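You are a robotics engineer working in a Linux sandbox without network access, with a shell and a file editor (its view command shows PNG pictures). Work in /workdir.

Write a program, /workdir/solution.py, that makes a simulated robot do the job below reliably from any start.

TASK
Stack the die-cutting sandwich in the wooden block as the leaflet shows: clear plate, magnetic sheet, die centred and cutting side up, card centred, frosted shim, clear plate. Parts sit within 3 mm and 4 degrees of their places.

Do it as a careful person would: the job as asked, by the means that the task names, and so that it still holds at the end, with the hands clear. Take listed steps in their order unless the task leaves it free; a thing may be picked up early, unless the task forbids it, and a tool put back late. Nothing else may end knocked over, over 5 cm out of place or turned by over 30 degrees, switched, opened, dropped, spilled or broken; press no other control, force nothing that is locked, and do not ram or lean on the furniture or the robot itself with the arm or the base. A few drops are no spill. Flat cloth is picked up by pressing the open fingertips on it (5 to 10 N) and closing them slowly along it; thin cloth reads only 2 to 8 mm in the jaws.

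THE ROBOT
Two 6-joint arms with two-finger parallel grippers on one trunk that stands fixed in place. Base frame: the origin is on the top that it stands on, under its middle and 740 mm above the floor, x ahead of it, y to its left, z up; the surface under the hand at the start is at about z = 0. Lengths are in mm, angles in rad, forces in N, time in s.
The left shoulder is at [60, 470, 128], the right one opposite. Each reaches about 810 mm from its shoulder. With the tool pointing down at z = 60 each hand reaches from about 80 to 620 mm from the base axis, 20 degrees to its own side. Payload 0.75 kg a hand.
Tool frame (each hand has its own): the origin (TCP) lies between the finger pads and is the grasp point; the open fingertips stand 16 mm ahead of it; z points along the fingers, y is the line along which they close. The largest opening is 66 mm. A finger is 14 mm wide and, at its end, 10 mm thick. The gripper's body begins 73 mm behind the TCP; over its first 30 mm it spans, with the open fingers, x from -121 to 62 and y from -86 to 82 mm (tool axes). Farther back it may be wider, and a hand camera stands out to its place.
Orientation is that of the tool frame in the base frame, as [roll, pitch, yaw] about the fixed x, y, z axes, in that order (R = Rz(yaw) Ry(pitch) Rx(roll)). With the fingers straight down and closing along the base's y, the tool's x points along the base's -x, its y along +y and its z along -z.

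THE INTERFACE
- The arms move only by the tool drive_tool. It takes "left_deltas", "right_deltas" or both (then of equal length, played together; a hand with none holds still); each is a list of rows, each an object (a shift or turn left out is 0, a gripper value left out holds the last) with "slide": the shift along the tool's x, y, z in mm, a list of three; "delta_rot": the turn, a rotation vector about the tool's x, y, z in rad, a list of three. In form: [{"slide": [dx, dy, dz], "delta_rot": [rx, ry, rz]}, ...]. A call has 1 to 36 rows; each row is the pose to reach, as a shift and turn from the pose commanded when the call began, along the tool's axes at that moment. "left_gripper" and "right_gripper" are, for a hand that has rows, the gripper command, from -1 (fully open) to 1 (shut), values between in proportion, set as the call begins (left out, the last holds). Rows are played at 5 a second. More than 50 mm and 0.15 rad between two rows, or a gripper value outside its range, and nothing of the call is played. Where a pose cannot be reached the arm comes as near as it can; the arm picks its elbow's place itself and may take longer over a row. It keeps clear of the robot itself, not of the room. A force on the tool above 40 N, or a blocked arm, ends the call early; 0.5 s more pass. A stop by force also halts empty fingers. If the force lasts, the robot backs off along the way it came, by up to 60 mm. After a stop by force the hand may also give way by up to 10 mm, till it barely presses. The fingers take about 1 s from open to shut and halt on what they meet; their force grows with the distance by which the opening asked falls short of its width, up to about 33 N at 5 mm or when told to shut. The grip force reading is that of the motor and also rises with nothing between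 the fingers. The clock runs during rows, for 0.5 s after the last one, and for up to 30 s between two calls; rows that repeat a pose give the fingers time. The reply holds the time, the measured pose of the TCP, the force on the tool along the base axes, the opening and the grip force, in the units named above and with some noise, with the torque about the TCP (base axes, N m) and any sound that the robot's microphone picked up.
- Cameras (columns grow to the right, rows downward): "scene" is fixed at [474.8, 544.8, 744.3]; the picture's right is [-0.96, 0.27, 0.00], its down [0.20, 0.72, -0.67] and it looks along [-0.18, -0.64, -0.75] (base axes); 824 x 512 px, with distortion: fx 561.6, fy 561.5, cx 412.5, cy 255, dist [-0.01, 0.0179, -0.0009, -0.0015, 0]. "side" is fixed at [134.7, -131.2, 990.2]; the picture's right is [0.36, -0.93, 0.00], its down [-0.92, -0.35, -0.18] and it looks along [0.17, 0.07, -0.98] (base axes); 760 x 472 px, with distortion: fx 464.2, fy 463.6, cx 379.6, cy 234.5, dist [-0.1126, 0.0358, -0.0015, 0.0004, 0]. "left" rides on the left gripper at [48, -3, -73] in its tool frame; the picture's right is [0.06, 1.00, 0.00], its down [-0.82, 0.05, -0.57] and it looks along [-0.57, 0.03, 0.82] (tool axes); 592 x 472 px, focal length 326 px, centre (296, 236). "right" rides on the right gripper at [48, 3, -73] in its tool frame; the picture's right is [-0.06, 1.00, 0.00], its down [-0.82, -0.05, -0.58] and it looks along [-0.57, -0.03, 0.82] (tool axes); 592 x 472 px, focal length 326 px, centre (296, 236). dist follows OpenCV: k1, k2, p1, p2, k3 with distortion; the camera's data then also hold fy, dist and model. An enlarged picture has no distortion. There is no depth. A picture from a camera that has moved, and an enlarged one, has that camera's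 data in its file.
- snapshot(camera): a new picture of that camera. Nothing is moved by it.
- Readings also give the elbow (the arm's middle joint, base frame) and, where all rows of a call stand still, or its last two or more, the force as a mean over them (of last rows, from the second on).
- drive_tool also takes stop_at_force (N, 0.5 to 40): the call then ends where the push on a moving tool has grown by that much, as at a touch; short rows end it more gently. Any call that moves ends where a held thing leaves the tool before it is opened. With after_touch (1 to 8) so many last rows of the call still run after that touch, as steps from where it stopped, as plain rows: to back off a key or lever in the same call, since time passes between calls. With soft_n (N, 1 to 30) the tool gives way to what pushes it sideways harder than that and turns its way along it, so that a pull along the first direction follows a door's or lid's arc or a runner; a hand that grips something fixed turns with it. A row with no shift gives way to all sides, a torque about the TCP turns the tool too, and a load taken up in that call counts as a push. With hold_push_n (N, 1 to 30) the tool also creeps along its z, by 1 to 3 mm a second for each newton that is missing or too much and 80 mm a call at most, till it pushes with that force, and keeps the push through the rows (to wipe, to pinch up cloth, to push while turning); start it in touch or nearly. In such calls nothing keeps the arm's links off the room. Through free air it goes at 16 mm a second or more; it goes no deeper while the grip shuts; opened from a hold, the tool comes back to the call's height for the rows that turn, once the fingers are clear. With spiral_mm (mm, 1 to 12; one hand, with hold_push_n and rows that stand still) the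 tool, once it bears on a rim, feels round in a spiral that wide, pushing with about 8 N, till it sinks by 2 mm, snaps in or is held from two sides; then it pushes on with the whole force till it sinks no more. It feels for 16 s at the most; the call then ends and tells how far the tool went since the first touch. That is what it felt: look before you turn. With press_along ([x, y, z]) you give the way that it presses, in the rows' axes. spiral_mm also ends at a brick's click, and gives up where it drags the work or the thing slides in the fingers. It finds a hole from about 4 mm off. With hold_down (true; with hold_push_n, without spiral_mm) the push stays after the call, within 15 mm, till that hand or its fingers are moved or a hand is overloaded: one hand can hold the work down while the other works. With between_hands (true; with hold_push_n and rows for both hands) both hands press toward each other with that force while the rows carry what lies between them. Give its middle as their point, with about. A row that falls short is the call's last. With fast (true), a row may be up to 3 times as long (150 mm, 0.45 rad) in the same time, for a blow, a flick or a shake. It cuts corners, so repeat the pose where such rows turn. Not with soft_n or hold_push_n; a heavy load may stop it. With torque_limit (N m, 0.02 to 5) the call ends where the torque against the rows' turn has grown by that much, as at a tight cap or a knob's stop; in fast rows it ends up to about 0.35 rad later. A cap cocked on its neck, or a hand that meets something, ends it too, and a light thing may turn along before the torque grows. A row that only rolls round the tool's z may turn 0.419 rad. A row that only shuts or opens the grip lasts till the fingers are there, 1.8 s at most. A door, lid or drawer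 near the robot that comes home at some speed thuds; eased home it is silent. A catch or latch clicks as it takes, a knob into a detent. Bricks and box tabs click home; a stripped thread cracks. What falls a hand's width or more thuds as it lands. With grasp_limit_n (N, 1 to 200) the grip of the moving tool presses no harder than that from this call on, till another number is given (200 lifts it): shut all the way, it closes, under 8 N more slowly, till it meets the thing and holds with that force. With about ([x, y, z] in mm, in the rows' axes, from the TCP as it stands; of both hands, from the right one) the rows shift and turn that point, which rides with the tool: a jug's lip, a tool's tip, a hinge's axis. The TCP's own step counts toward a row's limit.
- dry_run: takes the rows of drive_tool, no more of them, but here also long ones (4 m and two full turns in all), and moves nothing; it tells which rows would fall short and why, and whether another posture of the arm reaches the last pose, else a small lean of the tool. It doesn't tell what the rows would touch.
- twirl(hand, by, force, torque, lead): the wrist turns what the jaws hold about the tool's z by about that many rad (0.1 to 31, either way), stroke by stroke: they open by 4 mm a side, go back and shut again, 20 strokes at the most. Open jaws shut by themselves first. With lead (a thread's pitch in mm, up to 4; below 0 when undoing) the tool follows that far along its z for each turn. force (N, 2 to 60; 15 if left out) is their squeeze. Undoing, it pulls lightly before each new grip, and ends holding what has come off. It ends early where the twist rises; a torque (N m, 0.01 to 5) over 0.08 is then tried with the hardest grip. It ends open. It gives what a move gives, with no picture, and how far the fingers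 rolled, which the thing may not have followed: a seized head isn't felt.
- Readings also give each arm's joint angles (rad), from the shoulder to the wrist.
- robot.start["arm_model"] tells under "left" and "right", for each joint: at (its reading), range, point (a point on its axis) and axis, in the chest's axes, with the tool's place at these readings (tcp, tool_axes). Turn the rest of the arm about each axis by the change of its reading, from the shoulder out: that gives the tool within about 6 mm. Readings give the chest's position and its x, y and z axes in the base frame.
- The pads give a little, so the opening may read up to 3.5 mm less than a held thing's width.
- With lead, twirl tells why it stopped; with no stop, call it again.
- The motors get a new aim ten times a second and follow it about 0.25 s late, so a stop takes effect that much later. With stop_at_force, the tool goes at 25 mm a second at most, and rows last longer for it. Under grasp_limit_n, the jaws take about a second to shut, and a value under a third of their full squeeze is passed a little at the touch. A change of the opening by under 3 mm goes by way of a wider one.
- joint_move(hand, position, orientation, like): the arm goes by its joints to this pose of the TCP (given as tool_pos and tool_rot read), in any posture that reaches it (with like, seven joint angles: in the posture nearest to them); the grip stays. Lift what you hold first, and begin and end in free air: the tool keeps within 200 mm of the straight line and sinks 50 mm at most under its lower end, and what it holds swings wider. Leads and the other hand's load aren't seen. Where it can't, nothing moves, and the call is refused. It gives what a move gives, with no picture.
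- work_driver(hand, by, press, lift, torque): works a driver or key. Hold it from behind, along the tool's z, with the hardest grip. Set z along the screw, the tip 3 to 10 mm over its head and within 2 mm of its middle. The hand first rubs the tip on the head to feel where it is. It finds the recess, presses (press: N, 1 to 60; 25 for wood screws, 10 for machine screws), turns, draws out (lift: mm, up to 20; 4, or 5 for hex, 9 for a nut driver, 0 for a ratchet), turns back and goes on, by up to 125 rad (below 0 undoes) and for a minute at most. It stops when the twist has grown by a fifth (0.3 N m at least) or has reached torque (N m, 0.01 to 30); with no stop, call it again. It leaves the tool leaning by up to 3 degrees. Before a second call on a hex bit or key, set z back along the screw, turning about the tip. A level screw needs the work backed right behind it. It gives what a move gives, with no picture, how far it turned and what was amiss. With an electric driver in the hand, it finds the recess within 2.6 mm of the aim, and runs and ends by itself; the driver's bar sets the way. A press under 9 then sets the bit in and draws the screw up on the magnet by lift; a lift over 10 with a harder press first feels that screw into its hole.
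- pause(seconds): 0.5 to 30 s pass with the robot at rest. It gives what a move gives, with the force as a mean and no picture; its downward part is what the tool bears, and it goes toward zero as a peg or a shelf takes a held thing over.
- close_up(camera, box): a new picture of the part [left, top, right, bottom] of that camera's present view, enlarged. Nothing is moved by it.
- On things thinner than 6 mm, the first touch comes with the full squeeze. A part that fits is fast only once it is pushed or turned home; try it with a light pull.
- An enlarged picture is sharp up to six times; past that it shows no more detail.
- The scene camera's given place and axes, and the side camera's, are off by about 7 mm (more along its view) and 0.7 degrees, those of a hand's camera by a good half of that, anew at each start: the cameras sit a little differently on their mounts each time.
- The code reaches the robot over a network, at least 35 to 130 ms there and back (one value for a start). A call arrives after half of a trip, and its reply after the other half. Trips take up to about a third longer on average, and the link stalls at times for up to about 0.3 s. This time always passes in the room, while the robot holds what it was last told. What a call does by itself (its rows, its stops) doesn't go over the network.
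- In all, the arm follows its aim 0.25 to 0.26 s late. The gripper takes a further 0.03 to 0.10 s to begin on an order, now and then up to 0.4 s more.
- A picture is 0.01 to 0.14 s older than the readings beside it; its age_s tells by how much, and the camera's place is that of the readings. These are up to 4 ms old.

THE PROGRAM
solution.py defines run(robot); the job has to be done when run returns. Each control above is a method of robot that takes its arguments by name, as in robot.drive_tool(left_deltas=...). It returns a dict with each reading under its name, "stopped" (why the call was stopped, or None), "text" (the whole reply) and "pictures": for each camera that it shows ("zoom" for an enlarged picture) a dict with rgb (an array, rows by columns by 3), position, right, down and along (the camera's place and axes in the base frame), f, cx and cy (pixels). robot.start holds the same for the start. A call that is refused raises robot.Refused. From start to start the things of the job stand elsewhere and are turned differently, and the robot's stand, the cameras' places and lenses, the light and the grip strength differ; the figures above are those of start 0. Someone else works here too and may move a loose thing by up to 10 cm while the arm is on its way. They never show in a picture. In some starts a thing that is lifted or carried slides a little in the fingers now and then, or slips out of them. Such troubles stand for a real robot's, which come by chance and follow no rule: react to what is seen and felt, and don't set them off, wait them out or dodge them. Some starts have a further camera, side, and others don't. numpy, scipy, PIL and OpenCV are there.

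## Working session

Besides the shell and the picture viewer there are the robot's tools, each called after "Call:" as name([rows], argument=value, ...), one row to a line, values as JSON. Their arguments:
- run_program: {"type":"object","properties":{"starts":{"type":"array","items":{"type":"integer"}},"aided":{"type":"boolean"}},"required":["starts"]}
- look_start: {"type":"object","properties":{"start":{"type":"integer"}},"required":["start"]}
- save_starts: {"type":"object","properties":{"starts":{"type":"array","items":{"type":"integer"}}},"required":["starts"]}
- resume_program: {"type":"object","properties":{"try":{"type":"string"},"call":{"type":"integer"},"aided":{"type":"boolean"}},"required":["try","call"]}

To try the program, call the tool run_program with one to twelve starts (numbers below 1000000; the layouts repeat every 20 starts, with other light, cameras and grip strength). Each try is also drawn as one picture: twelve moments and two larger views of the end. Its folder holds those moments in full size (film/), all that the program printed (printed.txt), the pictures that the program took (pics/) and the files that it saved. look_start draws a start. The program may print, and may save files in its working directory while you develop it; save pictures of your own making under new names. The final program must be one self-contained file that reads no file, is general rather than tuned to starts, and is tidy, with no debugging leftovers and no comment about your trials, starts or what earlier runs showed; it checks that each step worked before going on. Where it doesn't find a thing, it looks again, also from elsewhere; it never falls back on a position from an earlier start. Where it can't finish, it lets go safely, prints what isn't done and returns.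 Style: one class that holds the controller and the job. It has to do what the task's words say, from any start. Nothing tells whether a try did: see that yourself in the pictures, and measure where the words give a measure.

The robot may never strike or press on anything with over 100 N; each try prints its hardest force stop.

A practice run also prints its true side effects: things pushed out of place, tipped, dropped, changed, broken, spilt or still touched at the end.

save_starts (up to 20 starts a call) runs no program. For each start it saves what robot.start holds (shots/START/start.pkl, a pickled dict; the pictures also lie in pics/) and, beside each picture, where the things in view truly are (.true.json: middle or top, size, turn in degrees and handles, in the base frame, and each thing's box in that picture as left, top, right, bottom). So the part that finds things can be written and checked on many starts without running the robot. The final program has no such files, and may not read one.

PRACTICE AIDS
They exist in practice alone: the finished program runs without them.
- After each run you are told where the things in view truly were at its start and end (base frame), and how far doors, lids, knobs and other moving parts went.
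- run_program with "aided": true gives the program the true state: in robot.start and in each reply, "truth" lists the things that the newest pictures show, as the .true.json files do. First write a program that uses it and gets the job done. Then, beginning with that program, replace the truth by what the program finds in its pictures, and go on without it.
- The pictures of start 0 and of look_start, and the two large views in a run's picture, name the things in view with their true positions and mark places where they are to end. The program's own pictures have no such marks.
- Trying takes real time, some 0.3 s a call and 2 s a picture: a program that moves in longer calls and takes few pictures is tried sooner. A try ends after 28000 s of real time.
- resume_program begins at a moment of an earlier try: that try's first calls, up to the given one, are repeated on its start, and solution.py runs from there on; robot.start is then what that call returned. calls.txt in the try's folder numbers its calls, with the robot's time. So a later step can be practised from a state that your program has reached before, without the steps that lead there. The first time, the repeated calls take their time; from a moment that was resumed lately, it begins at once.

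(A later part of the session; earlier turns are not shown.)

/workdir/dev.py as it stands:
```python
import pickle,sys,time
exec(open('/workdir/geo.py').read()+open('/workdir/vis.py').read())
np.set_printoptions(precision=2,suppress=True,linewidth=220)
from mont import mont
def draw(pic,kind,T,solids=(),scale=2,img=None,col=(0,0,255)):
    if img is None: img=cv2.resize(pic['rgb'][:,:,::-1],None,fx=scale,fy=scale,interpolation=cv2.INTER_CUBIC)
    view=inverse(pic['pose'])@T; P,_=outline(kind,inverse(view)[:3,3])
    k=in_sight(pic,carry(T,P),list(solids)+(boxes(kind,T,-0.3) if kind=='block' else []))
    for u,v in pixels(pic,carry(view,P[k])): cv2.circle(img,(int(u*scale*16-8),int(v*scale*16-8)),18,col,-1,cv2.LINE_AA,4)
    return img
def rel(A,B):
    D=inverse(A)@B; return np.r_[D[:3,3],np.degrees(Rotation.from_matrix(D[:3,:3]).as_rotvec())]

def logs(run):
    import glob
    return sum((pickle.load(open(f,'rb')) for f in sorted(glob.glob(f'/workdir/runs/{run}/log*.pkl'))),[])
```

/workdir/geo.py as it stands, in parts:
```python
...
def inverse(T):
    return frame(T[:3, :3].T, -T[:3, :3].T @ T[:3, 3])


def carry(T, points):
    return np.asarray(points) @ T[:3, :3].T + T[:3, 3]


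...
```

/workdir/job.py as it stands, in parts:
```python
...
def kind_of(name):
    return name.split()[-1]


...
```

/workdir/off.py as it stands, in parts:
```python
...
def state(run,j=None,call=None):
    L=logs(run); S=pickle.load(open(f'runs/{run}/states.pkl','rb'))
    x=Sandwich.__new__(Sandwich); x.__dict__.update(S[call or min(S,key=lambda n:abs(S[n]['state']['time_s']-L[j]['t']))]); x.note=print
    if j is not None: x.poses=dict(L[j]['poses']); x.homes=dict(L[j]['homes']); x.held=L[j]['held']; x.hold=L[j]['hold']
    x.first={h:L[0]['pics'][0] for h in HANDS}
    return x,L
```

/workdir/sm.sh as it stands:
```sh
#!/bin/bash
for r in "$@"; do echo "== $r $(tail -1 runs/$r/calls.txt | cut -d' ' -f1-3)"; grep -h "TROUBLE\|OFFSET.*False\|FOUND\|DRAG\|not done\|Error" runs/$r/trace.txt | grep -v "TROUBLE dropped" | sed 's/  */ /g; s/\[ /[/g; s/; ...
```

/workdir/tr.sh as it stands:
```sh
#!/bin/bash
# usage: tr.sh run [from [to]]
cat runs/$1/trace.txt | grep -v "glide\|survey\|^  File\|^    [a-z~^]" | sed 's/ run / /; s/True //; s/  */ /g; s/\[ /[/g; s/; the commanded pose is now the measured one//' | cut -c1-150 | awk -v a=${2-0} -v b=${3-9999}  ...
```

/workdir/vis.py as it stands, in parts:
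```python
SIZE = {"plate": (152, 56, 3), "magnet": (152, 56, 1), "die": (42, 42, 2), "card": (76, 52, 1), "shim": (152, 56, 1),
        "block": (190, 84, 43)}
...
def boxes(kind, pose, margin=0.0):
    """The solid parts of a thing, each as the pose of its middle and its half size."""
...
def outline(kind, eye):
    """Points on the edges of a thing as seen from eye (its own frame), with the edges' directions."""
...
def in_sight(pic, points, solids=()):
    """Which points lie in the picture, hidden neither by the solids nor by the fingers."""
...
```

```bash
cd /workdir && ls runs | tail -12; ./tr.sh 047_start404 0 330
```

```text
046_start313
046_start318
047_start402
047_start403
047_start404
047_start405
047_start406
047_start410
047_start411
047_start414
047_start416
047_start417
 >> 1 drive_tool block (262.0, 98.0, 29.0, -19.0, 1)
2 jaws [335.81 99.07 202.54]
10 anchor left [4.86 -12.2 ] [0 0 0]
20 anchor right [-4.7 2.77] [0 0 0]
20 plan lower plate 9.17 left [-7.6 0. 2.07] [25. 0.] 180.0 12 7.0
58 look #2 c12 locate view [-0.76 -6.06 -0.32] [-2.16 -1.35 -3.91] tip [-157.65 64.97 99.16] gap 65.9
58 recognise block [-93.91 36.07 -0.96] [0.07 -0.97 -17.88] 0.84
58 plan lower plate 8.67 left [-15.2 0. 1.68] [20. 0.] 180.0 12 7.0
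69 look #3 c16 locate view [-0.8 1.2 -0.4] [0.56 -1.31 2.18] tip [-76.41 -253.06 74.39] gap 66.0
69 recognise lower plate [-74.79 -209.76 8. ] [0. 0. -89.98] 0.65
69 options ([-75, -210, 9, 3], 0.82) ([-75, -210, 8, 0], 0.67) ([-74, -200, 6, 4], 0.45) ([-75, -200, 8, 0], 0.08) ([-76, -225, 14, 8], 0.45) ([-75, -
69 seek lower plate 1 [-74.73 -209.69 8.61] [-1.08 2.56 -89.79] 0.82
86 look #4 c18 seek view [-0.98 2.1 -0.61] [0.97 -1.15 2.24] tip [-133.83 -223.95 71.87] gap 66.0
86 options ([-75, -210, 8, 0], 0.71) ([-75, -210, 8, 0], 0.82) ([-75, -249, 7, 0], 0.58) ([-75, -250, 8, 0], 0.6) ([-75, -173, 8, 0], 0.43) ([-75, -17
86 seek lower plate 2 [-74.9 -209.84 8. ] [0. 0. -89.98] 0.82
86 FOUND lower plate #3-4 [-75, -210, 9] -90 0 TRUE ([-73, -211, 10], -90, 0)
86 plan lower plate 9.74 left [-15.2 0. 2.07] [25. 0.] 180.0 12 7.0
109 look #5 c22 pick hover [-3.08 -7.28 3.26] [-1.76 -2.26 -3.25] tip [-75.64 -189.98 65.34] gap 65.9
112 align 0 [1.41 -3.19 7.34] [-0.92 -0.47 0.07] [6.36 -19.49 -0.28 2.93 -11.02 -4.86]
114 align 1 [-1.16 2.25 -2.85] [0.62 0.08 -0.11] [6.78 -12.23 -6.86 -0.82 -1.31 -3.75]
116 align 2 [1.41 -0.48 1.7 ] [-0.19 -0.09 0.16] [5.45 -14.1 -11.06 -1.37 -2.45 -1.19]
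116 look #6 c26 advance pick [-3.11 -7.09 3.28] [-1.73 -2.5 -3.17] tip [-76.33 -193.97 20.39] gap 65.9
116 hover lower plate [-74.84 -207.64 8. ] 0.99
124 settle [-74.99 -192.75 2. ]
126 jaws [-75.98 -193.53 1.71]
126 shut lower plate 55.0 [1.09 0.01 -8.35] 8.0
129 rise [-74.5 -195.18 53.69] 55.0
133 look #7 c37 place carry_over [-5.05 -8.06 1.36] [-1.15 -0.74 -4.94] tip [-108.78 41.37 50.72] gap 55.0
133 held [1.06 0.35 0.03 -0. -0.22 1.1 ] 0.8 55.0
135 align 0 [-0.77 0.69 0.91] [0.14 0.06 -0.01] [6.8 -9.94 -0.2 -4.76 1.15 5.5 ]
135 look #8 c40 place sight_in [-6.09 -8.4 1.45] [-1.01 -0.64 -4.98] tip [-108.98 39.68 45.68] gap 55.0
135 slid? [1.29 0.08 -0.21 -0.07 0.22 0.08] 0.58 0.58
135 held [1.17 0.05 -0.2 0. 0.19 0.08] 0.58 55.0
135 guide block [-0.06 0.07 -0. 0. -0. -0. ] 0.83
 >> 43 drive_tool plate2 (0.3 -0.9) z [46.0, 50.0] yaw -1 tilt 1
 >> 44 drive_tool plate2 (0.0 0.0) z [44.0, 48.0] yaw 0 tilt 1
 >> 45 drive_tool plate2 (0.0 0.0) z [42.0, 46.0] yaw 0 tilt 1
 >> 46 drive_tool plate2 (0.0 0.0) z [41.0, 45.0] yaw 0 tilt 1
143 look #9 c48 place sight_in [-6.63 -8.25 1.29] [-1. -0.47 -5.05] tip [-110.32 41.88 26.08] gap 55.0
143 held [0.7 0.01 0.09 -0. -0.07 -0.06] 0.93 55.0
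143 guide block [-0.54 0.43 -0.01 -0. 0. 0. ] 0.69
 >> 49 drive_tool plate (0.0 0.0) z [39.0, 43.0] yaw 0 tilt 1
 >> 50 drive_tool plate (0.0 0.0) z [37.0, 41.0] yaw 0 tilt 1
 >> 52 drive_tool plate (-0.9 -0.3) z [36.0, 40.0] yaw 0 tilt 1
 >> 53 drive_tool plate (-0.6 -1.3) z [35.0, 40.0] yaw -1 tilt 1
149 settle [-111.41 41.25 20.31]
149 gate lower plate [0.3 0.46 1.27] [-0.36 -0.39 0.13]
 >> 54 drive_tool block (261.0, 98.0, 29.0, -19.0, 1)
 >> 54 drive_tool plate (0.0 0.0) z [35.0, 39.0] yaw 0 tilt 1
151 jaws [-111.42 41.57 20.31]
 >> 55 drive_tool plate (0.0 0.0) z [33.0, 38.0] yaw 0 tilt 1
152 jaws [-111.76 42.64 20.1 ]
154 rise [-112.23 41.03 40.7 ] 62.9
156 look #10 c58 locate view [-0.98 -5.89 -0.32] [-2.06 -1.31 -3.91] tip [-149.77 60.97 95.3 ] gap 66.1
156 recognise lower plate [-95.12 36.09 25.02] [0.07 -0.97 -17.83] 0.94
156 OFFSET lower plate [-0.12 -0.23 0. -0. 0. 0. ] True
156 plan magnet 23.22 left [-22.8 0. 3.15] [40. 0.] 180.0 12 7.0
166 look #11 c62 locate view [-0.52 -0.25 -0.28] [0.3 -1.23 2.11] tip [53.26 -259.34 74.78] gap 66.0
166 recognise magnet [55.1 -209.8 8. ] [0. 0. 89.9] 0.96
166 plan magnet 24.08 left [-22.8 0. 3.15] [40. 0.] 180.0 12 7.0
178 look #12 c66 pick hover [-1.45 -6.26 2.45] [-1.15 -3.28 -2.29] tip [46.07 -176.24 67.12] gap 66.1
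181 align 0 [0.99 -2.18 4.48] [-0.4 -0.05 0.2 ] [6.79 -16.2 -9.31 3.44 0.52 1.51]
184 align 1 [1.13 0.03 3.28] [-0.4 -0.09 0.24] [5.08 -16.07 -17.94 4.81 1.36 4.33]
184 look #13 c69 advance pick [-1.5 -6.02 2.3 ] [-0.94 -3.38 -2.1 ] tip [53.97 -186.79 19.72] gap 66.1
184 hover magnet [55.04 -209.23 8. ] 0.83
192 settle [56.16 -186.83 2.24]
194 jaws [54.49 -187.95 2.17]
194 shut magnet 55.1 [1.52 -0.16 -8.98] 8.0
197 rise [49.88 -183.73 64.32] 55.1
201 look #14 c81 place carry_over [-9.03 -8.06 0.49] [-0.19 0.05 -5.33] tip [-121.7 43.3 53. ] gap 54.7
201 held [1.01 -0.09 -0.36 0. -0.04 0.27] 0.88 54.7
204 align 0 [-0.01 1.62 -0.91] [0.58 -0.26 -0.45] [6.34 -8.2 -0.71 -8.57 2.74 3.29]
206 align 1 [0.64 0.64 0.35] [-0.06 0.19 -0. ] [3.03 -11.62 0.8 -5.75 -1.27 -0.89]
206 look #15 c85 place sight_in [-10.2 -7.82 -0.71] [0.24 0.42 -5.27] tip [-117.91 42.73 45.61] gap 54.7
206 held [-0.01 0.05 0.05 -0. -0.03 0.04] 0.97 54.7
206 guide block [0. 0. 0. 0. 0. 0.] 0.0
209 rise [-119.31 43.35 62.86] 54.7
212 look #16 c88 find_block_again view [-0.83 -5.91 0.01] [-2.03 -1.34 -4. ] tip [-145.99 60.72 100.73] gap 54.7
212 block again [143.19 -46.12 0.97 0.03 -0. -3.14] 0.44
217 rise [-144.32 57.18 118.75] 54.7
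222 look #17 c91 lay_aside carry_over [-1.47 -6. 2.6 ] [-1.14 -3.3 -2.29] tip [42.66 -173.85 66.45] gap 54.7
222 held [-0.07 -0. -0.22 -0. 0.15 0.08] 0.92 54.7
225 align 0 [3.15 -3.07 8.28] [-1.05 -0.4 0.26] [3.33 -22.58 -8.98 8.91 -5.58 -6.03]
228 align 1 [-3.06 1.12 -3.41] [0.57 0.21 -0.37] [5.36 -12.84 -20.5 4.12 6.5 -4.35]
230 align 2 [-0.29 -0.1 -2.16] [0.09 -0.03 0.07] [6.08 -13.98 -15.12 3.06 -0.85 -3.51]
236 settle [54.63 -186.65 4.53]
237 jaws [54.19 -186.42 5.11]
239 jaws [55.2 -188.14 6.59]
241 rise [54.77 -188.1 36.61] 62.9
246 look #18 c105 locate view [-0.75 -5.9 -0.8 ] [-2.09 -1.34 -3.93] tip [-151.94 54.86 93.4 ] gap 65.7
246 recognise block [-94.52 36.22 -0.97] [0.07 -0.97 -17.85] 0.85
256 look #19 c109 locate view [-0.61 -0.26 -0.51] [0.25 -1.24 2.18] tip [52.34 -257.07 75.09] gap 66.0
256 recognise magnet [54.25 -208.28 8. ] [0. 0. 89.61] 0.98
256 plan magnet 23.83 left [-22.8 0. 3.15] [40. 0.] 180.0 12 7.0
268 look #20 c113 pick hover [-1.15 -5.93 2.76] [-1.08 -3.26 -2.21] tip [47.11 -174.11 67.95] gap 65.7
271 align 0 [0.81 -1.26 -0.6 ] [-0.03 -0.03 0.27] [6.42 -12.88 -8.92 1.08 -3.29 0.39]
271 look #21 c115 advance pick [-1.29 -5.92 2.32] [-1. -3.47 -2. ] tip [53.45 -184.21 23.31] gap 65.7
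271 hover magnet [54.17 -207.89 8. ] 0.85
276 settle [53.83 -185.32 9.17]
279 jaws [55.3 -187.04 9.15]
279 shut magnet 55.2 [1.95 -0.03 -2. ] 8.0
281 rise [49.67 -180.17 61.87] 55.2
286 look #22 c124 place carry_over [-8.96 -8.42 0.28] [-0.16 0.08 -5.27] tip [-120.74 43.34 60.04] gap 55.2
286 slid? [1.57 -0.07 -0.06 0.03 -0.3 -0.4 ] 0.67 0.67
286 held [0.98 -0.04 -0.05 -0. -0.31 -0.39] 0.67 55.2
289 align 0 [-0.66 3.27 -2.29] [0.54 0. -0.39] [4.95 -8.03 -0.27 -9.79 -2.53 6.07]
291 align 1 [-0.2 1. -0.45] [0.24 -0.21 0.22] [8.43 -6.25 0.15 -11.69 4.29 10.73]
291 look #23 c128 place sight_in [-9.74 -8.01 -0.76] [0.29 0.31 -5.2 ] tip [-116.43 42.23 53.36] gap 55.2
291 held [0.06 0.01 0.01 0. 0.09 -0. ] 0.96 55.2
291 guide block [-0.04 -0.13 -0. 0. -0. -0. ] 0.0
294 rise [-117.08 43.55 70.74] 55.2
298 look #24 c131 find_block_again view [0.9 -5.12 -0.44] [-1.51 -1.48 -4.02] tip [-81.55 116.6 98.92] gap 55.2
298 block again [10.74 -3.07 0.97 -0.03 0. 3.14] 0.43
303 rise [-78.29 114.8 126.14] 55.2
308 look #25 c134 lay_aside carry_over False [0.9 -5.12 -0.44] [-1.51 -1.48 -4.02] tip [44.9 -176.76 69.59] gap 55.2
308 held [0.56 0.02 0.74 -0. -2.18 0.06] 1.0 55.2
311 align 0 [1.81 -2.34 4.4 ] [-0.86 -0.11 0.28] [5.53 -18.13 -4.75 6.9 -9.78 -2.75]
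314 align 1 [-1.08 1.89 0.29] [0.06 0.17 -0.14] [3.72 -21.9 1.56 11.54 -7.88 -7.34]
318 settle [54.55 -186.55 11.06]
319 jaws [55.16 -187.51 11.7 ]
321 jaws [53.8 -187.01 11.67]
323 rise [50.99 -184.5 43.42] 62.7
328 look #26 c145 locate view [-1.17 -5.9 -0.5 ] [-2.19 -1.18 -3.87] tip [-154.44 53.02 97.7 ] gap 66.0
328 recognise block [-94.51 36.29 -0.97] [0.07 -0.97 -17.88] 0.75
```

```bash
cd /workdir && cat t8.py off.py rep.py; python t8.py 047_start404 15 15z 16 24
```

```text
from dev import *
L=logs(sys.argv[1]); ims=[]
for j in sys.argv[2:]:
    z=j.endswith('z'); j=int(j.rstrip('z')); im=L[j]['pics'][-1 if z else 0]['rgb'][:,:,::-1].copy(); cv2.putText(im,'#%d'%j,(5,20),0,.7,(0,0,255),2); ims.append(im)
mont(ims,'tmp/j1.png',min(len(ims),3 if len(ims)!=4 else 2),None)
from dev import *
exec(open('head.py').read()+open('arms.py').read()+open('tail.py').read())
def state(run,j=None,call=None):
    L=logs(run); S=pickle.load(open(f'runs/{run}/states.pkl','rb'))
    x=Sandwich.__new__(Sandwich); x.__dict__.update(S[call or min(S,key=lambda n:abs(S[n]['state']['time_s']-L[j]['t']))]); x.note=print
    if j is not None: x.poses=dict(L[j]['poses']); x.homes=dict(L[j]['homes']); x.held=L[j]['held']; x.hold=L[j]['hold']
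    x.first={h:L[0]['pics'][0] for h in HANDS}
    return x,L
class F:
    def __init__(s,p): s.p=p; s.t=open(p).read()
    def __call__(s,a,b,n=1):
        assert s.t.count(a)==n,(a,s.t.count(a)); s.t=s.t.replace(a,b); open(s.p,'w').write(s.t)
    def between(s,a,b,new):
        i=s.t.index(a); j=s.t.index(b,i); s.t=s.t[:i]+new+s.t[j:]; open(s.p,'w').write(s.t)
```

View /workdir/tmp/j1.png

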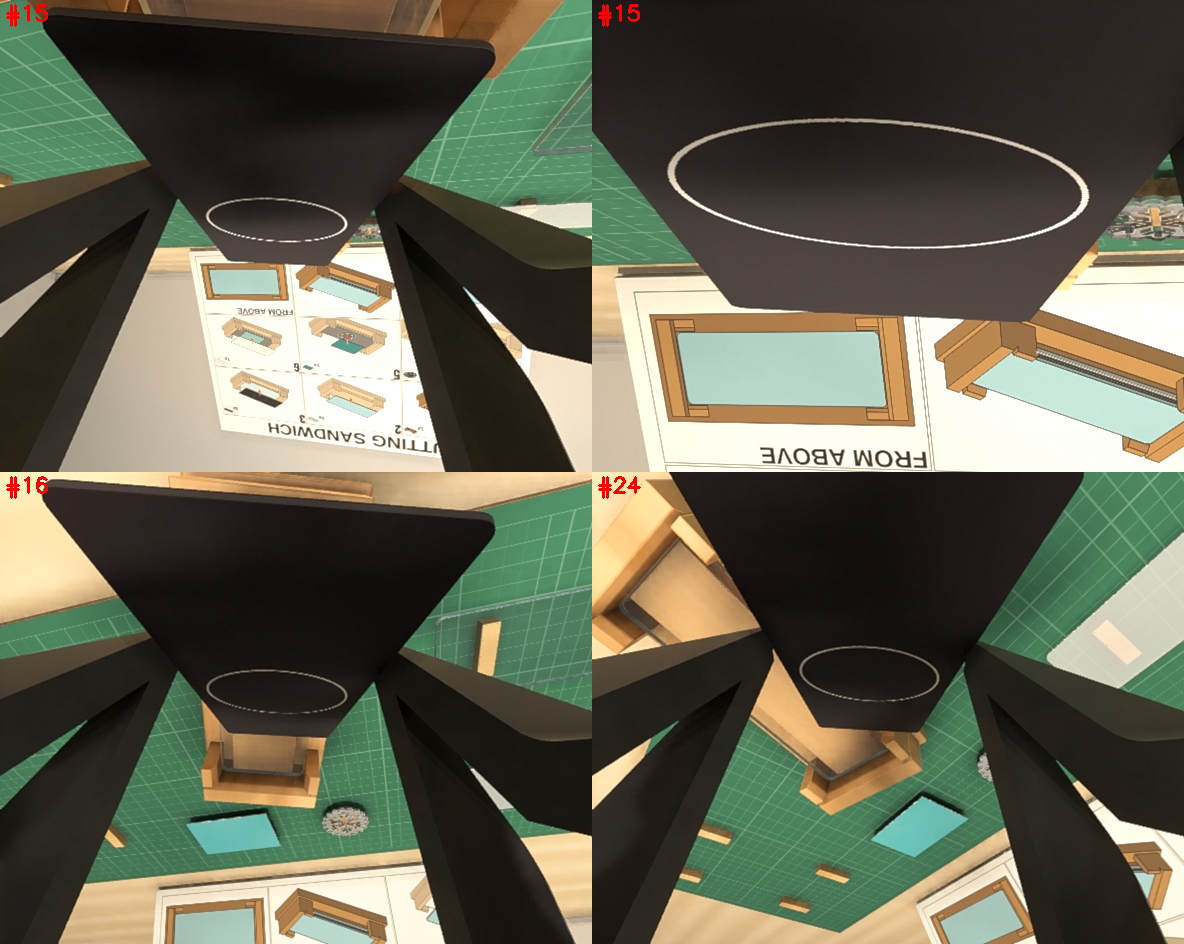

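```bash
cd /workdir && N=60 ./sm.sh 047_start411 047_start414; ./tr.sh 047_start414 370 420 | grep -v align
```

```text
== 047_start411 556 1419.5 s
STOP 10 (right hand): the held thing left the tool
148 FOUND magnet #13-14 [35, -166, 8] -89 16 TRUE ([36, -167, 8], -89, 16)
STOP 5 (right hand): the held thing left the tool
220 FOUND magnet #18-19 [24, -165, 6] 84 11 TRUE ([24, -165, 6], 85, 11)
STOP 6 (right hand): the held thing left the tool
282 FOUND magnet #22-23 [7, -164, 0] 81 0 TRUE ([7, -165, 1], 81, 0)
STOP 10 (right hand): the held thing left the tool
339 FOUND magnet #26-27 [3, -167, 0] 79 0 TRUE ([3, -168, 1], 79, 0)
STOP 10 (right hand): the held thing left the tool
395 FOUND magnet #30-31 [0, -171, 0] 76 0 TRUE ([1, -172, 1], 76, 0)
STOP 2 (right hand): the held thing left the tool
498 FOUND magnet #41-42 [-46, 0, 29] -90 0 TRUE ([-46, -1, 30], -90, 0)
562 OFFSET die [-1.16 -2.2 0. 0. 0. 0.17] False
STOP 12 (left hand): the held thing left the tool
1241 FOUND upper plate #73-109 [-54, 70, 44] 90 2 TRUE ([-54, 70, 45], -90, 0)
STOP 10 (left hand): the held thing left the tool
1317 FOUND upper plate #117-118 [-64, 157, 24] -90 17 TRUE ([-66, 157, 24], -90, 17)
not done: []
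== 047_start414 323 500.0 s
401 FOUND block #50-51 [-45, 0, 21] 90 0 TRUE ([-45, 0, 22], -90, 0)
not done: []
372 rise [-51.98 18.78 62.23] 55.4
376 look #49 c236 lay_aside carry_over [-9.76 -2.17 0.48] [-3.31 1.05 1.23] tip [-77.57 210.44 56.16] gap 55.4
376 held [0.45 0.04 0.06 0. 0.11 0.01] 1.0 55.4
387 settle [-76.27 212.01 3.52]
389 jaws [-77.23 213.28 3.53]
390 jaws [-77.56 213.08 3.53]
392 rise [-75.77 212.35 24.73] 62.8
394 look #50 c249 locate view [-9.79 -1.75 0.11] [-3.28 2.07 0.28] tip [-50.21 84.49 98.48] gap 65.9
394 recognise block [-44.86 11.27 0. ] [0. 0. 89.96] 0.56
394 seek block 1 [-44.87 -0.07 0. ] [0. 0. 89.98] 0.78
401 look #51 c251 seek view [-11. -1.87 -0.61] [-3.05 2.52 0.22] tip [-110.52 42.2 100.85] gap 65.9
401 seek block 2 [-44.87 -0.25 0. ] [0. 0. 90.] 0.82
401 FOUND block #50-51 [-45, 0, 21] 90 0 TRUE ([-45, 0, 22], -90, 0)
410 look #52 c253 locate view [-11.07 -2.48 -0.51] [-3.55 1.23 0.96] tip [-76.41 250.36 74.17] gap 65.9
410 recognise upper plate [-75.59 213.94 8. ] [0. 0. -88.91] 1.0
410 plan upper plate 0.27 left [-0. 0. 0.43] [5. 0.] 180.0 12 6.0
412 look #53 c255 pick hover [-9.77 -2.93 0.36] [-3.51 0.95 1.24] tip [-75.77 221.69 57.36] gap 65.9
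416 look #54 c257 advance pick [-8.7 -1.6 0.77] [-3.22 0.78 1.69] tip [-75.69 214.26 20.79] gap 65.9
416 hover upper plate [-75.68 213.49 8. ] 1.0
```

```bash
cd /workdir && cat > t44.py <<'E'
from off import *
import glob
for run in sorted(glob.glob('runs/047*')+glob.glob('runs/045*')):
    run=run[5:]; L=logs(run); row=[]
    x,_=state(run,0)
    for j,l in enumerate(L):
        if 'sight_in' not in l['who']: continue
        guide='magnet' if l['held']=='die' else 'block'
        T=l['poses'][guide]
        screens=[b for n,p in l['poses'].items() if n not in (guide,l['held']) and 'plate' not in n for b in boxes(kind_of(n),p,-0.3)]
        if l['held'] in SIZE: screens+=boxes(l['held'],l['tip']@l['hold'],1.0)
        if guide=='block': screens+=boxes('block',T,-0.3)
        c=np.zeros(2,int)
        for pic in l['pics']:
            pts,runs=outline(guide,(inverse(T)@pic['pose'])[:3,3])
            s=in_sight(pic,carry(T,pts),screens); side=np.rint(runs[:,0])
            c+=[(s&(side==0)).sum(),(s&(side!=0)).sum()]
        row.append('%s:%d/%d'%(l['held'][:2],*c))
    print(run,' '.join(row[:16]))
E
python t44.py
```

```text
045_start200 lo:188/88 lo:188/88 lo:188/88 lo:171/68 lo:188/88 lo:171/67 ma:36/56 ma:180/81 di:43/47 di:43/48 di:44/50 di:18/62 ca:87/44 ca:94/44 sh:30/56 sh:110/72
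045_start204 lo:194/101 lo:194/111 lo:194/105 lo:194/96 lo:194/101 ma:35/51 ma:138/116 ma:30/51 ma:67/96 di:44/54 di:41/51 di:43/53 di:44/53 di:43/53 di:43/52 di:42/52
045_start212 lo:188/88 lo:191/88 ma:42/56 ma:122/88 di:42/51 di:40/51 di:45/53 di:41/52 ca:90/44 ca:94/44 sh:36/56 sh:116/88 up:188/88 up:188/88
045_start221 lo:188/88 lo:191/90 ma:27/59 ma:122/84 di:45/48 di:42/47 di:45/48 di:43/47 di:44/52 di:40/64 ca:89/44 ca:92/44 sh:62/72 sh:118/72 up:188/88 up:188/88
045_start227 lo:188/88 lo:188/88 lo:188/87 ma:36/56 ma:118/88 di:44/49 di:42/48 di:44/48 di:42/48 di:45/51 di:41/50 ca:89/44 ca:94/44 sh:110/72 sh:116/72 up:188/88
045_start228 lo:188/88 lo:191/89 ma:40/72 ma:118/72 di:40/47 di:38/47 di:43/49 di:32/60 ca:90/44 ca:93/44 ca:88/44 ca:93/44 ca:89/44 ca:93/44 sh:38/56 sh:115/85
045_start233 lo:194/92 lo:194/96 lo:191/91 lo:194/98 ma:36/57 ma:188/96 ma:45/58 ma:188/96 di:43/53 di:42/52 di:43/53 di:42/52 di:43/53 di:42/53 di:45/57 di:41/70
045_start239 lo:188/88 lo:188/88 ma:39/56 ma:122/88 ma:36/72 ma:184/88 di:43/49 di:40/48 ca:82/44 ca:91/44 ca:84/44 ca:91/44 sh:32/56 sh:92/72 sh:32/56 sh:112/56
047_start402 lo:188/88 lo:188/88 lo:188/88 lo:188/87 lo:188/88 lo:186/85 ma:38/56 ma:126/88 di:45/49 di:44/49 di:45/49 di:44/49 di:44/51 di:41/50 ca:91/44 ca:94/44
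047_start403 lo:188/88 lo:185/84 ma:48/56 ma:188/88 di:45/48 di:43/47 di:45/49 di:43/48 di:45/51 di:42/50 ca:92/44 ca:94/44 sh:42/56 sh:118/72 up:188/88 up:188/88
047_start404 lo:188/88 lo:193/97 ma:0/34 ma:2/31 ma:0/10 ma:0/6 ma:2/34 ma:0/38 ma:2/37 ma:2/34 ma:0/42 ma:0/37 ma:0/2 ma:0/31 ma:2/36 ma:0/30
047_start405 lo:188/88 lo:182/84 ma:28/56 ma:120/88 di:43/50 di:20/50 ca:87/44 ca:94/44 sh:33/55 sh:109/69 up:188/88 up:186/86
047_start406 lo:188/88 lo:188/88 lo:188/88 ma:34/56 ma:120/88 di:44/51 di:43/51 di:41/50 ca:88/44 ca:93/44 sh:36/56 sh:114/72 up:188/88 up:188/88
047_start410 lo:188/88 lo:192/88 ma:44/72 ma:122/88 di:39/49 di:37/48 ca:91/44 ca:94/44 ca:94/44 ca:94/44 sh:36/56 sh:116/88 sh:38/56 sh:118/88 sh:38/56 sh:116/88
047_start411 lo:188/88 lo:188/88 ma:16/56 ma:112/88 di:44/50 di:42/49 di:44/51 di:42/49 ca:89/44 ca:93/44 sh:38/56 sh:116/72 up:182/80 up:188/88 up:188/88
047_start414 lo:188/88 lo:187/86 ma:46/72 ma:188/88 di:45/49 di:43/48 ca:87/44 ca:94/44 sh:36/56 sh:116/72 sh:48/72 sh:116/84 up:188/88 up:188/88 up:188/88 up:188/88
047_start416 lo:188/88 lo:188/88 ma:36/72 ma:120/72 ma:35/56 ma:182/88 di:40/44 di:23/42 di:39/45 di:39/46 di:19/44 ca:86/44 ca:93/44 sh:18/49 sh:31/59 up:185/85
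047_start417 lo:191/88 lo:191/90 lo:188/88 lo:191/90 ma:48/56 ma:183/91 di:42/52 di:40/51 ca:96/48 ca:100/52 ca:99/48 ca:99/50 sh:42/56 sh:118/88 sh:40/56 sh:116/72
```

```bash
cd /workdir && ./tr.sh 047_start414 325 372 | grep -v "align\|>>"; ./tr.sh 047_start411 670 1245 | grep -v "align\|>>\|options" | cut -c1-120 | grep -v "look" | head -70
```

```text
326 rise [-44.6 -0.51 57.18] 63.1
328 look #40 c205 locate view [-9.63 -0.99 -0.49] [-3.21 2.24 0.1 ] tip [-49.17 58.01 93.24] gap 65.5
328 recognise shim [-44.54 -0.57 33. ] [0. 0. 89.56] 0.89
328 veiled card [1.98 0.61 0.04] 0.91
328 OFFSET shim [0.42 0.32 0. 0. 0. -0.42] True
328 plan upper plate 0.27 left [-0. 0. 0.43] [5. 0.] 180.0 12 6.0
331 look #41 c207 locate view [-11.1 -2.69 -0.62] [-3.46 1.25 0.99] tip [-77.72 248.82 72.96] gap 65.5
331 recognise upper plate [-74.66 210.2 8. ] [0. 0. -89.96] 1.0
331 plan upper plate 0.27 left [-0. 0. 0.43] [5. 0.] 180.0 12 6.0
333 look #42 c209 pick hover [-9.67 -2.7 0.37] [-3.44 1. 1.24] tip [-75.67 218.25 57.87] gap 65.5
337 look #43 c211 advance pick [-8.79 -1.66 0.56] [-3.19 0.81 1.69] tip [-73.54 211.13 21.39] gap 65.5
337 hover upper plate [-74.78 209.84 8. ] 1.0
344 settle [-75.41 209.73 2.59]
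347 jaws [-75.26 209.83 2.49]
347 shut upper plate 55.4 [0. 0.01 -5.94] 8.0
349 rise [-74.94 209.41 53.3 ] 55.4
353 look #44 c222 place carry_over [-8.24 -1.3 0.95] [-3.26 2.08 0.3 ] tip [-43.81 6.95 60.65] gap 55.4
353 held [0.35 0.03 0.22 -0. 0.18 -0.33] 0.86 55.4
356 look #45 c225 place sight_in [-8.18 -0.87 0.82] [-3.14 2.04 0.36] tip [-45.18 1.7 46.35] gap 55.4
356 held [0.42 0.06 -0.23 0. 0.09 0.07] 1.0 55.4
356 guide block [0.11 0.56 0. 0. 0. -0. ] 0.36
359 rise [-45.62 1.61 61.28] 55.4
360 look #46 c228 find_block_again view [-9.66 -1.06 -0.16] [-3.33 2.22 0.12] tip [-49.19 58.32 92.06] gap 55.4
360 block again [-5.83 17.25 1.62 0.01 -0.01 3.14] 0.55
366 look #47 c230 place carry_over [-8.67 -1.46 0.73] [-3.2 2.04 0.4 ] tip [-49.95 24.68 60.98] gap 55.4
366 held [-0.32 0.01 0.15 0. -0.05 -0.02] 0.94 55.4
369 look #48 c233 place sight_in [-8.15 -1.09 0.96] [-3.17 2. 0.53] tip [-50.63 18.02 46.71] gap 55.4
369 held [-0.05 -0.06 -0.18 -0. -0.19 0.05] 0.96 55.4
369 guide block [2.01 -1.26 -0.02 0. -0. 0. ] 0.31
372 rise [-51.98 18.78 62.23] 55.4
672 rise [54.62 210.22 54.42] 55.1
675 held [-0.39 -0.02 0.17 -0. -0.17 0.19] 1.0 55.1
681 held [0.79 0.01 -0.19 0. 0.26 0.01] 0.95 55.1
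681 guide block [0.45 0.5 0. 0. 0. -0.01] 0.9
685 held [-0.25 0. -0.04 -0. -0.01 -0. ] 1.0 55.1
685 guide block [-0.46 -0.53 0. 0. 0. 0.01] 0.89
689 settle [-45.12 0.85 35.66]
689 gate shim [-0.33 0.54 0.41] [-0.43 -0.02 -0.37]
691 jaws [-45.57 1.41 35.47]
693 jaws [-45.56 2.55 35.39]
695 rise [-46.45 2.14 54.78] 62.7
696 recognise shim [-45.27 -0.15 33. ] [0. 0. 89.69] 0.88
696 veiled card [-0.44 0.42 0.41] 0.73
696 OFFSET shim [0.35 0.19 0. 0. 0. 0.38] True
696 plan upper plate 0.01 left [-0. 0. 0.] [0. 0.] 180.0 12 6.0
700 recognise upper plate [-74.61 210.02 8. ] [0. 0. -89.94] 0.99
700 plan upper plate 0.01 left [-0. 0. 0.] [0. 0.] 180.0 12 6.0
706 hover upper plate [-74.78 209.79 8. ] 1.0
714 settle [-74.7 209.98 1.55]
716 jaws [-74.8 210.18 1.55]
716 shut upper plate 55.0 [-0.39 -0.02 -6.45] 8.0
719 rise [-75.46 211.25 52.77] 55.0
 !! 365 drive_tool stopped in row 12 (left hand): the held thing left the tool []
TROUBLE the left arm was stopped: stopped in row 12 (left hand): the held thing left the tool
725 recognise upper plate [-47.19 63.01 42.14] [3.21 5.79 -88.85] 0.34
725 seek upper plate 1 [-45.53 7.85 34.61] [-1.34 2.59 89.32] 0.88
742 seek upper plate 2 [-45.53 7.85 34.61] [-1.34 2.59 89.32] 0.0
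755 seek upper plate 1 [-55.41 74.72 48.24] [2.56 1.58 -89.93] 0.73
770 seek upper plate 2 [-54.22 70.54 44.47] [-3.38 -3.02 89.36] 0.43
796 seek upper plate 1 [-68.39 170.55 7.56] [-4.52 -4.49 -88.65] 0.47
811 seek upper plate 2 [-27.05 174.61 2.47] [3.64 8.53 87.71] 0.28
835 anchor left [-6.29 0.63] [0 0 0]
845 anchor right [6.26 -0.79] [0 0 0]
859 seek upper plate 1 [-47.43 -2.45 38.19] [4.04 4.54 89.54] 0.9
878 seek upper plate 2 [-47.43 -2.45 38.19] [4.04 4.54 89.54] 0.0
892 seek upper plate 1 [190.52 185.03 -2.14] [-21.71 24.44 -84.26] 0.3
908 seek upper plate 2 [204.24 130.13 -5.33] [-2.68 1.45 -88.76] 0.42
935 seek upper plate 1 [-74.03 173.43 6.26] [15.64 -16.26 -88.83] 0.18
935 seek upper plate 1 [-74.03 173.43 6.26] [15.64 -16.26 -88.83] 0.18
953 seek upper plate 1 [-40.88 2.91 38.4 ] [2.57 -1.83 88.52] 0.79
970 seek upper plate 2 [-54.87 15.47 43.96] [-1.01 1.47 89.21] 0.44
998 seek upper plate 1 [-68.18 -282.47 5.68] [19.46 3.27 -5.94] 0.45
1021 seek upper plate 2 [-73.4 -280.66 -4.05] [-2.54 -0.67 0.2 ] 0.22
1035 seek upper plate 1 [-37.56 -77.3 46.52] [3.99 -20.47 70.79] 0.37
1052 seek upper plate 2 [-37.62 -34.95 42.08] [-5.24 -9.75 -80.75] 0.14
1063 seek upper plate 1 [-55.99 -15.82 45.03] [-2.34 0.52 -89.45] 0.79
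1080 seek upper plate 2 [-49.64 -3.16 44.71] [-14.04 -3.21 86.99] 0.4
1103 seek upper plate 1 [-32.28 -14.76 43. ] [0. 0. 89.44] 0.64
1117 seek upper plate 2 [-44.77 -15.24 31.11] [5.06 8.55 89.23] 0.37
1149 seek upper plate 1 [-55.95 2.83 42.51] [7.05 2.36 -86.39] 0.67
1163 seek upper plate 2 [-49.76 2.35 38.82] [2.74 3.03 -86.73] 0.28
1185 seek upper plate 1 [-39.6 14.51 43.88] [0.98 -1.67 89.19] 0.8
1199 seek upper plate 2 [-44.36 26.26 35.34] [11.24 6.78 89.9 ] 0.14
1213 seek upper plate 1 [-55.87 87.7 41.94] [-7.73 17.3 77.3 ] 0.53
1228 seek upper plate 2 [-54.26 70.31 42.9 ] [-0.8 -0.5 89.3] 0.66
1241 FOUND upper plate #73-109 [-54, 70, 44] 90 2 TRUE ([-54, 70, 45], -90, 0)
1241 plan upper plate 2.34 left [22.8 -0.04 -1.05] [0. -2.15] 180.0 12 5.96
```

```bash
cd /workdir && python t8.py 047_start411 73 74 75 76 77 109
```

```text
(no output)
```

View /workdir/tmp/j1.png

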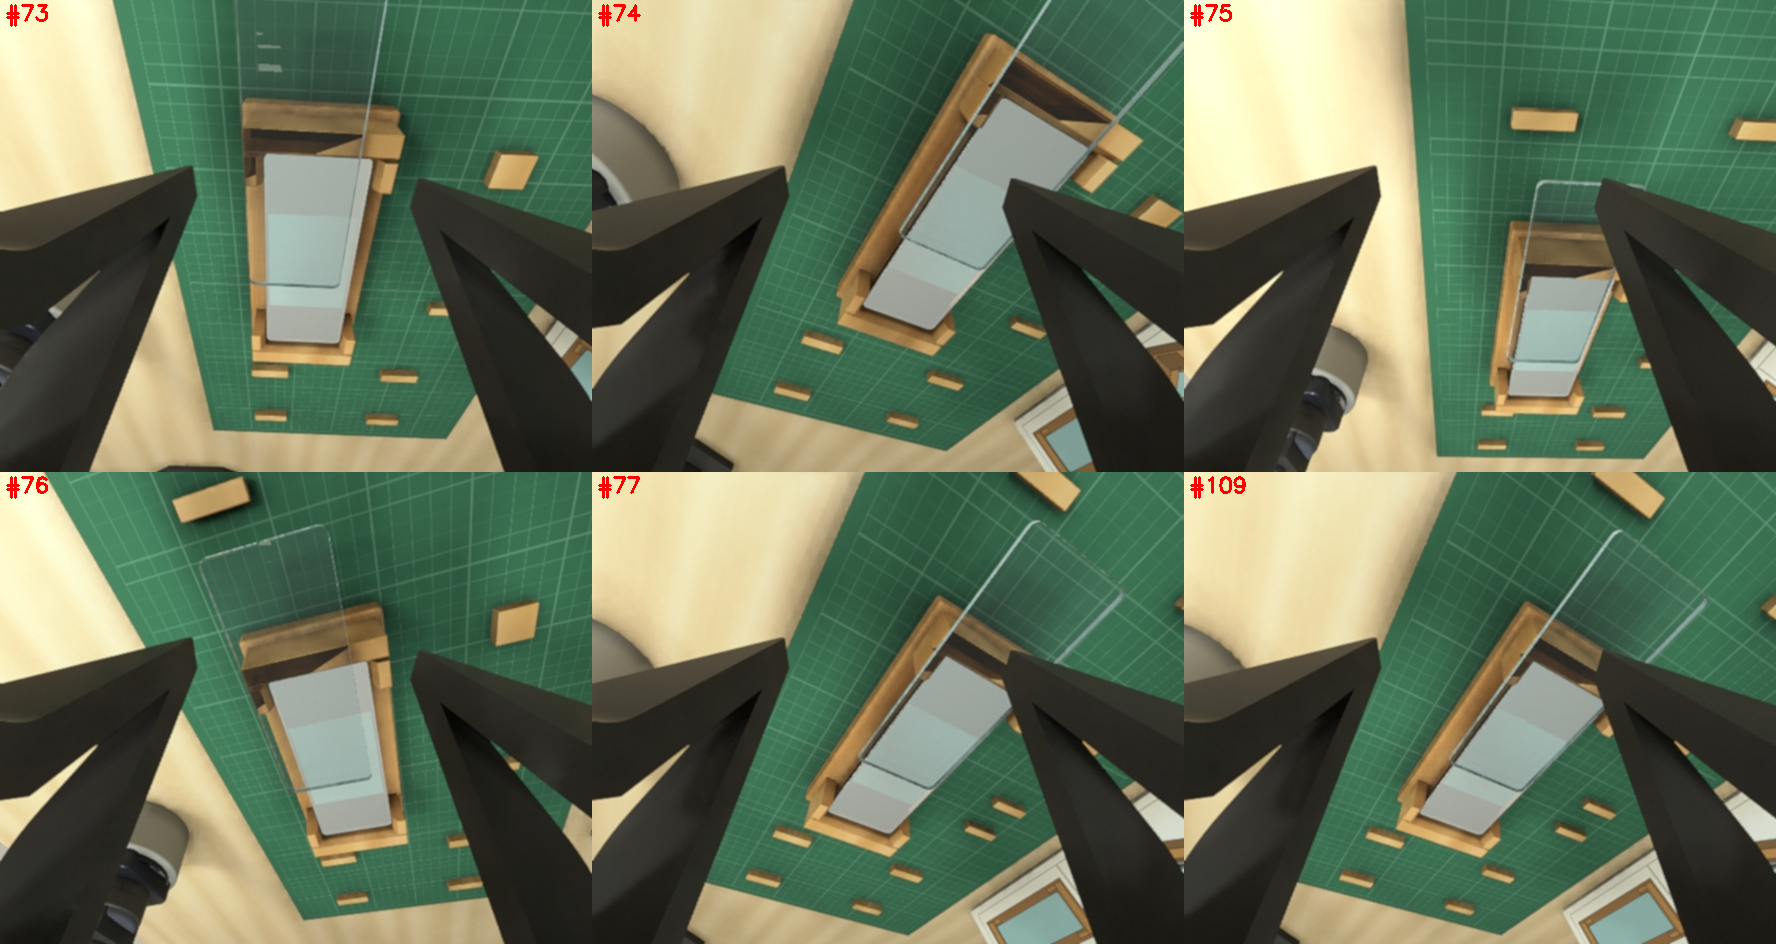

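```bash
cd /workdir && python t8.py 047_start414 45 45z 46 50
```

```text
(no output)
```

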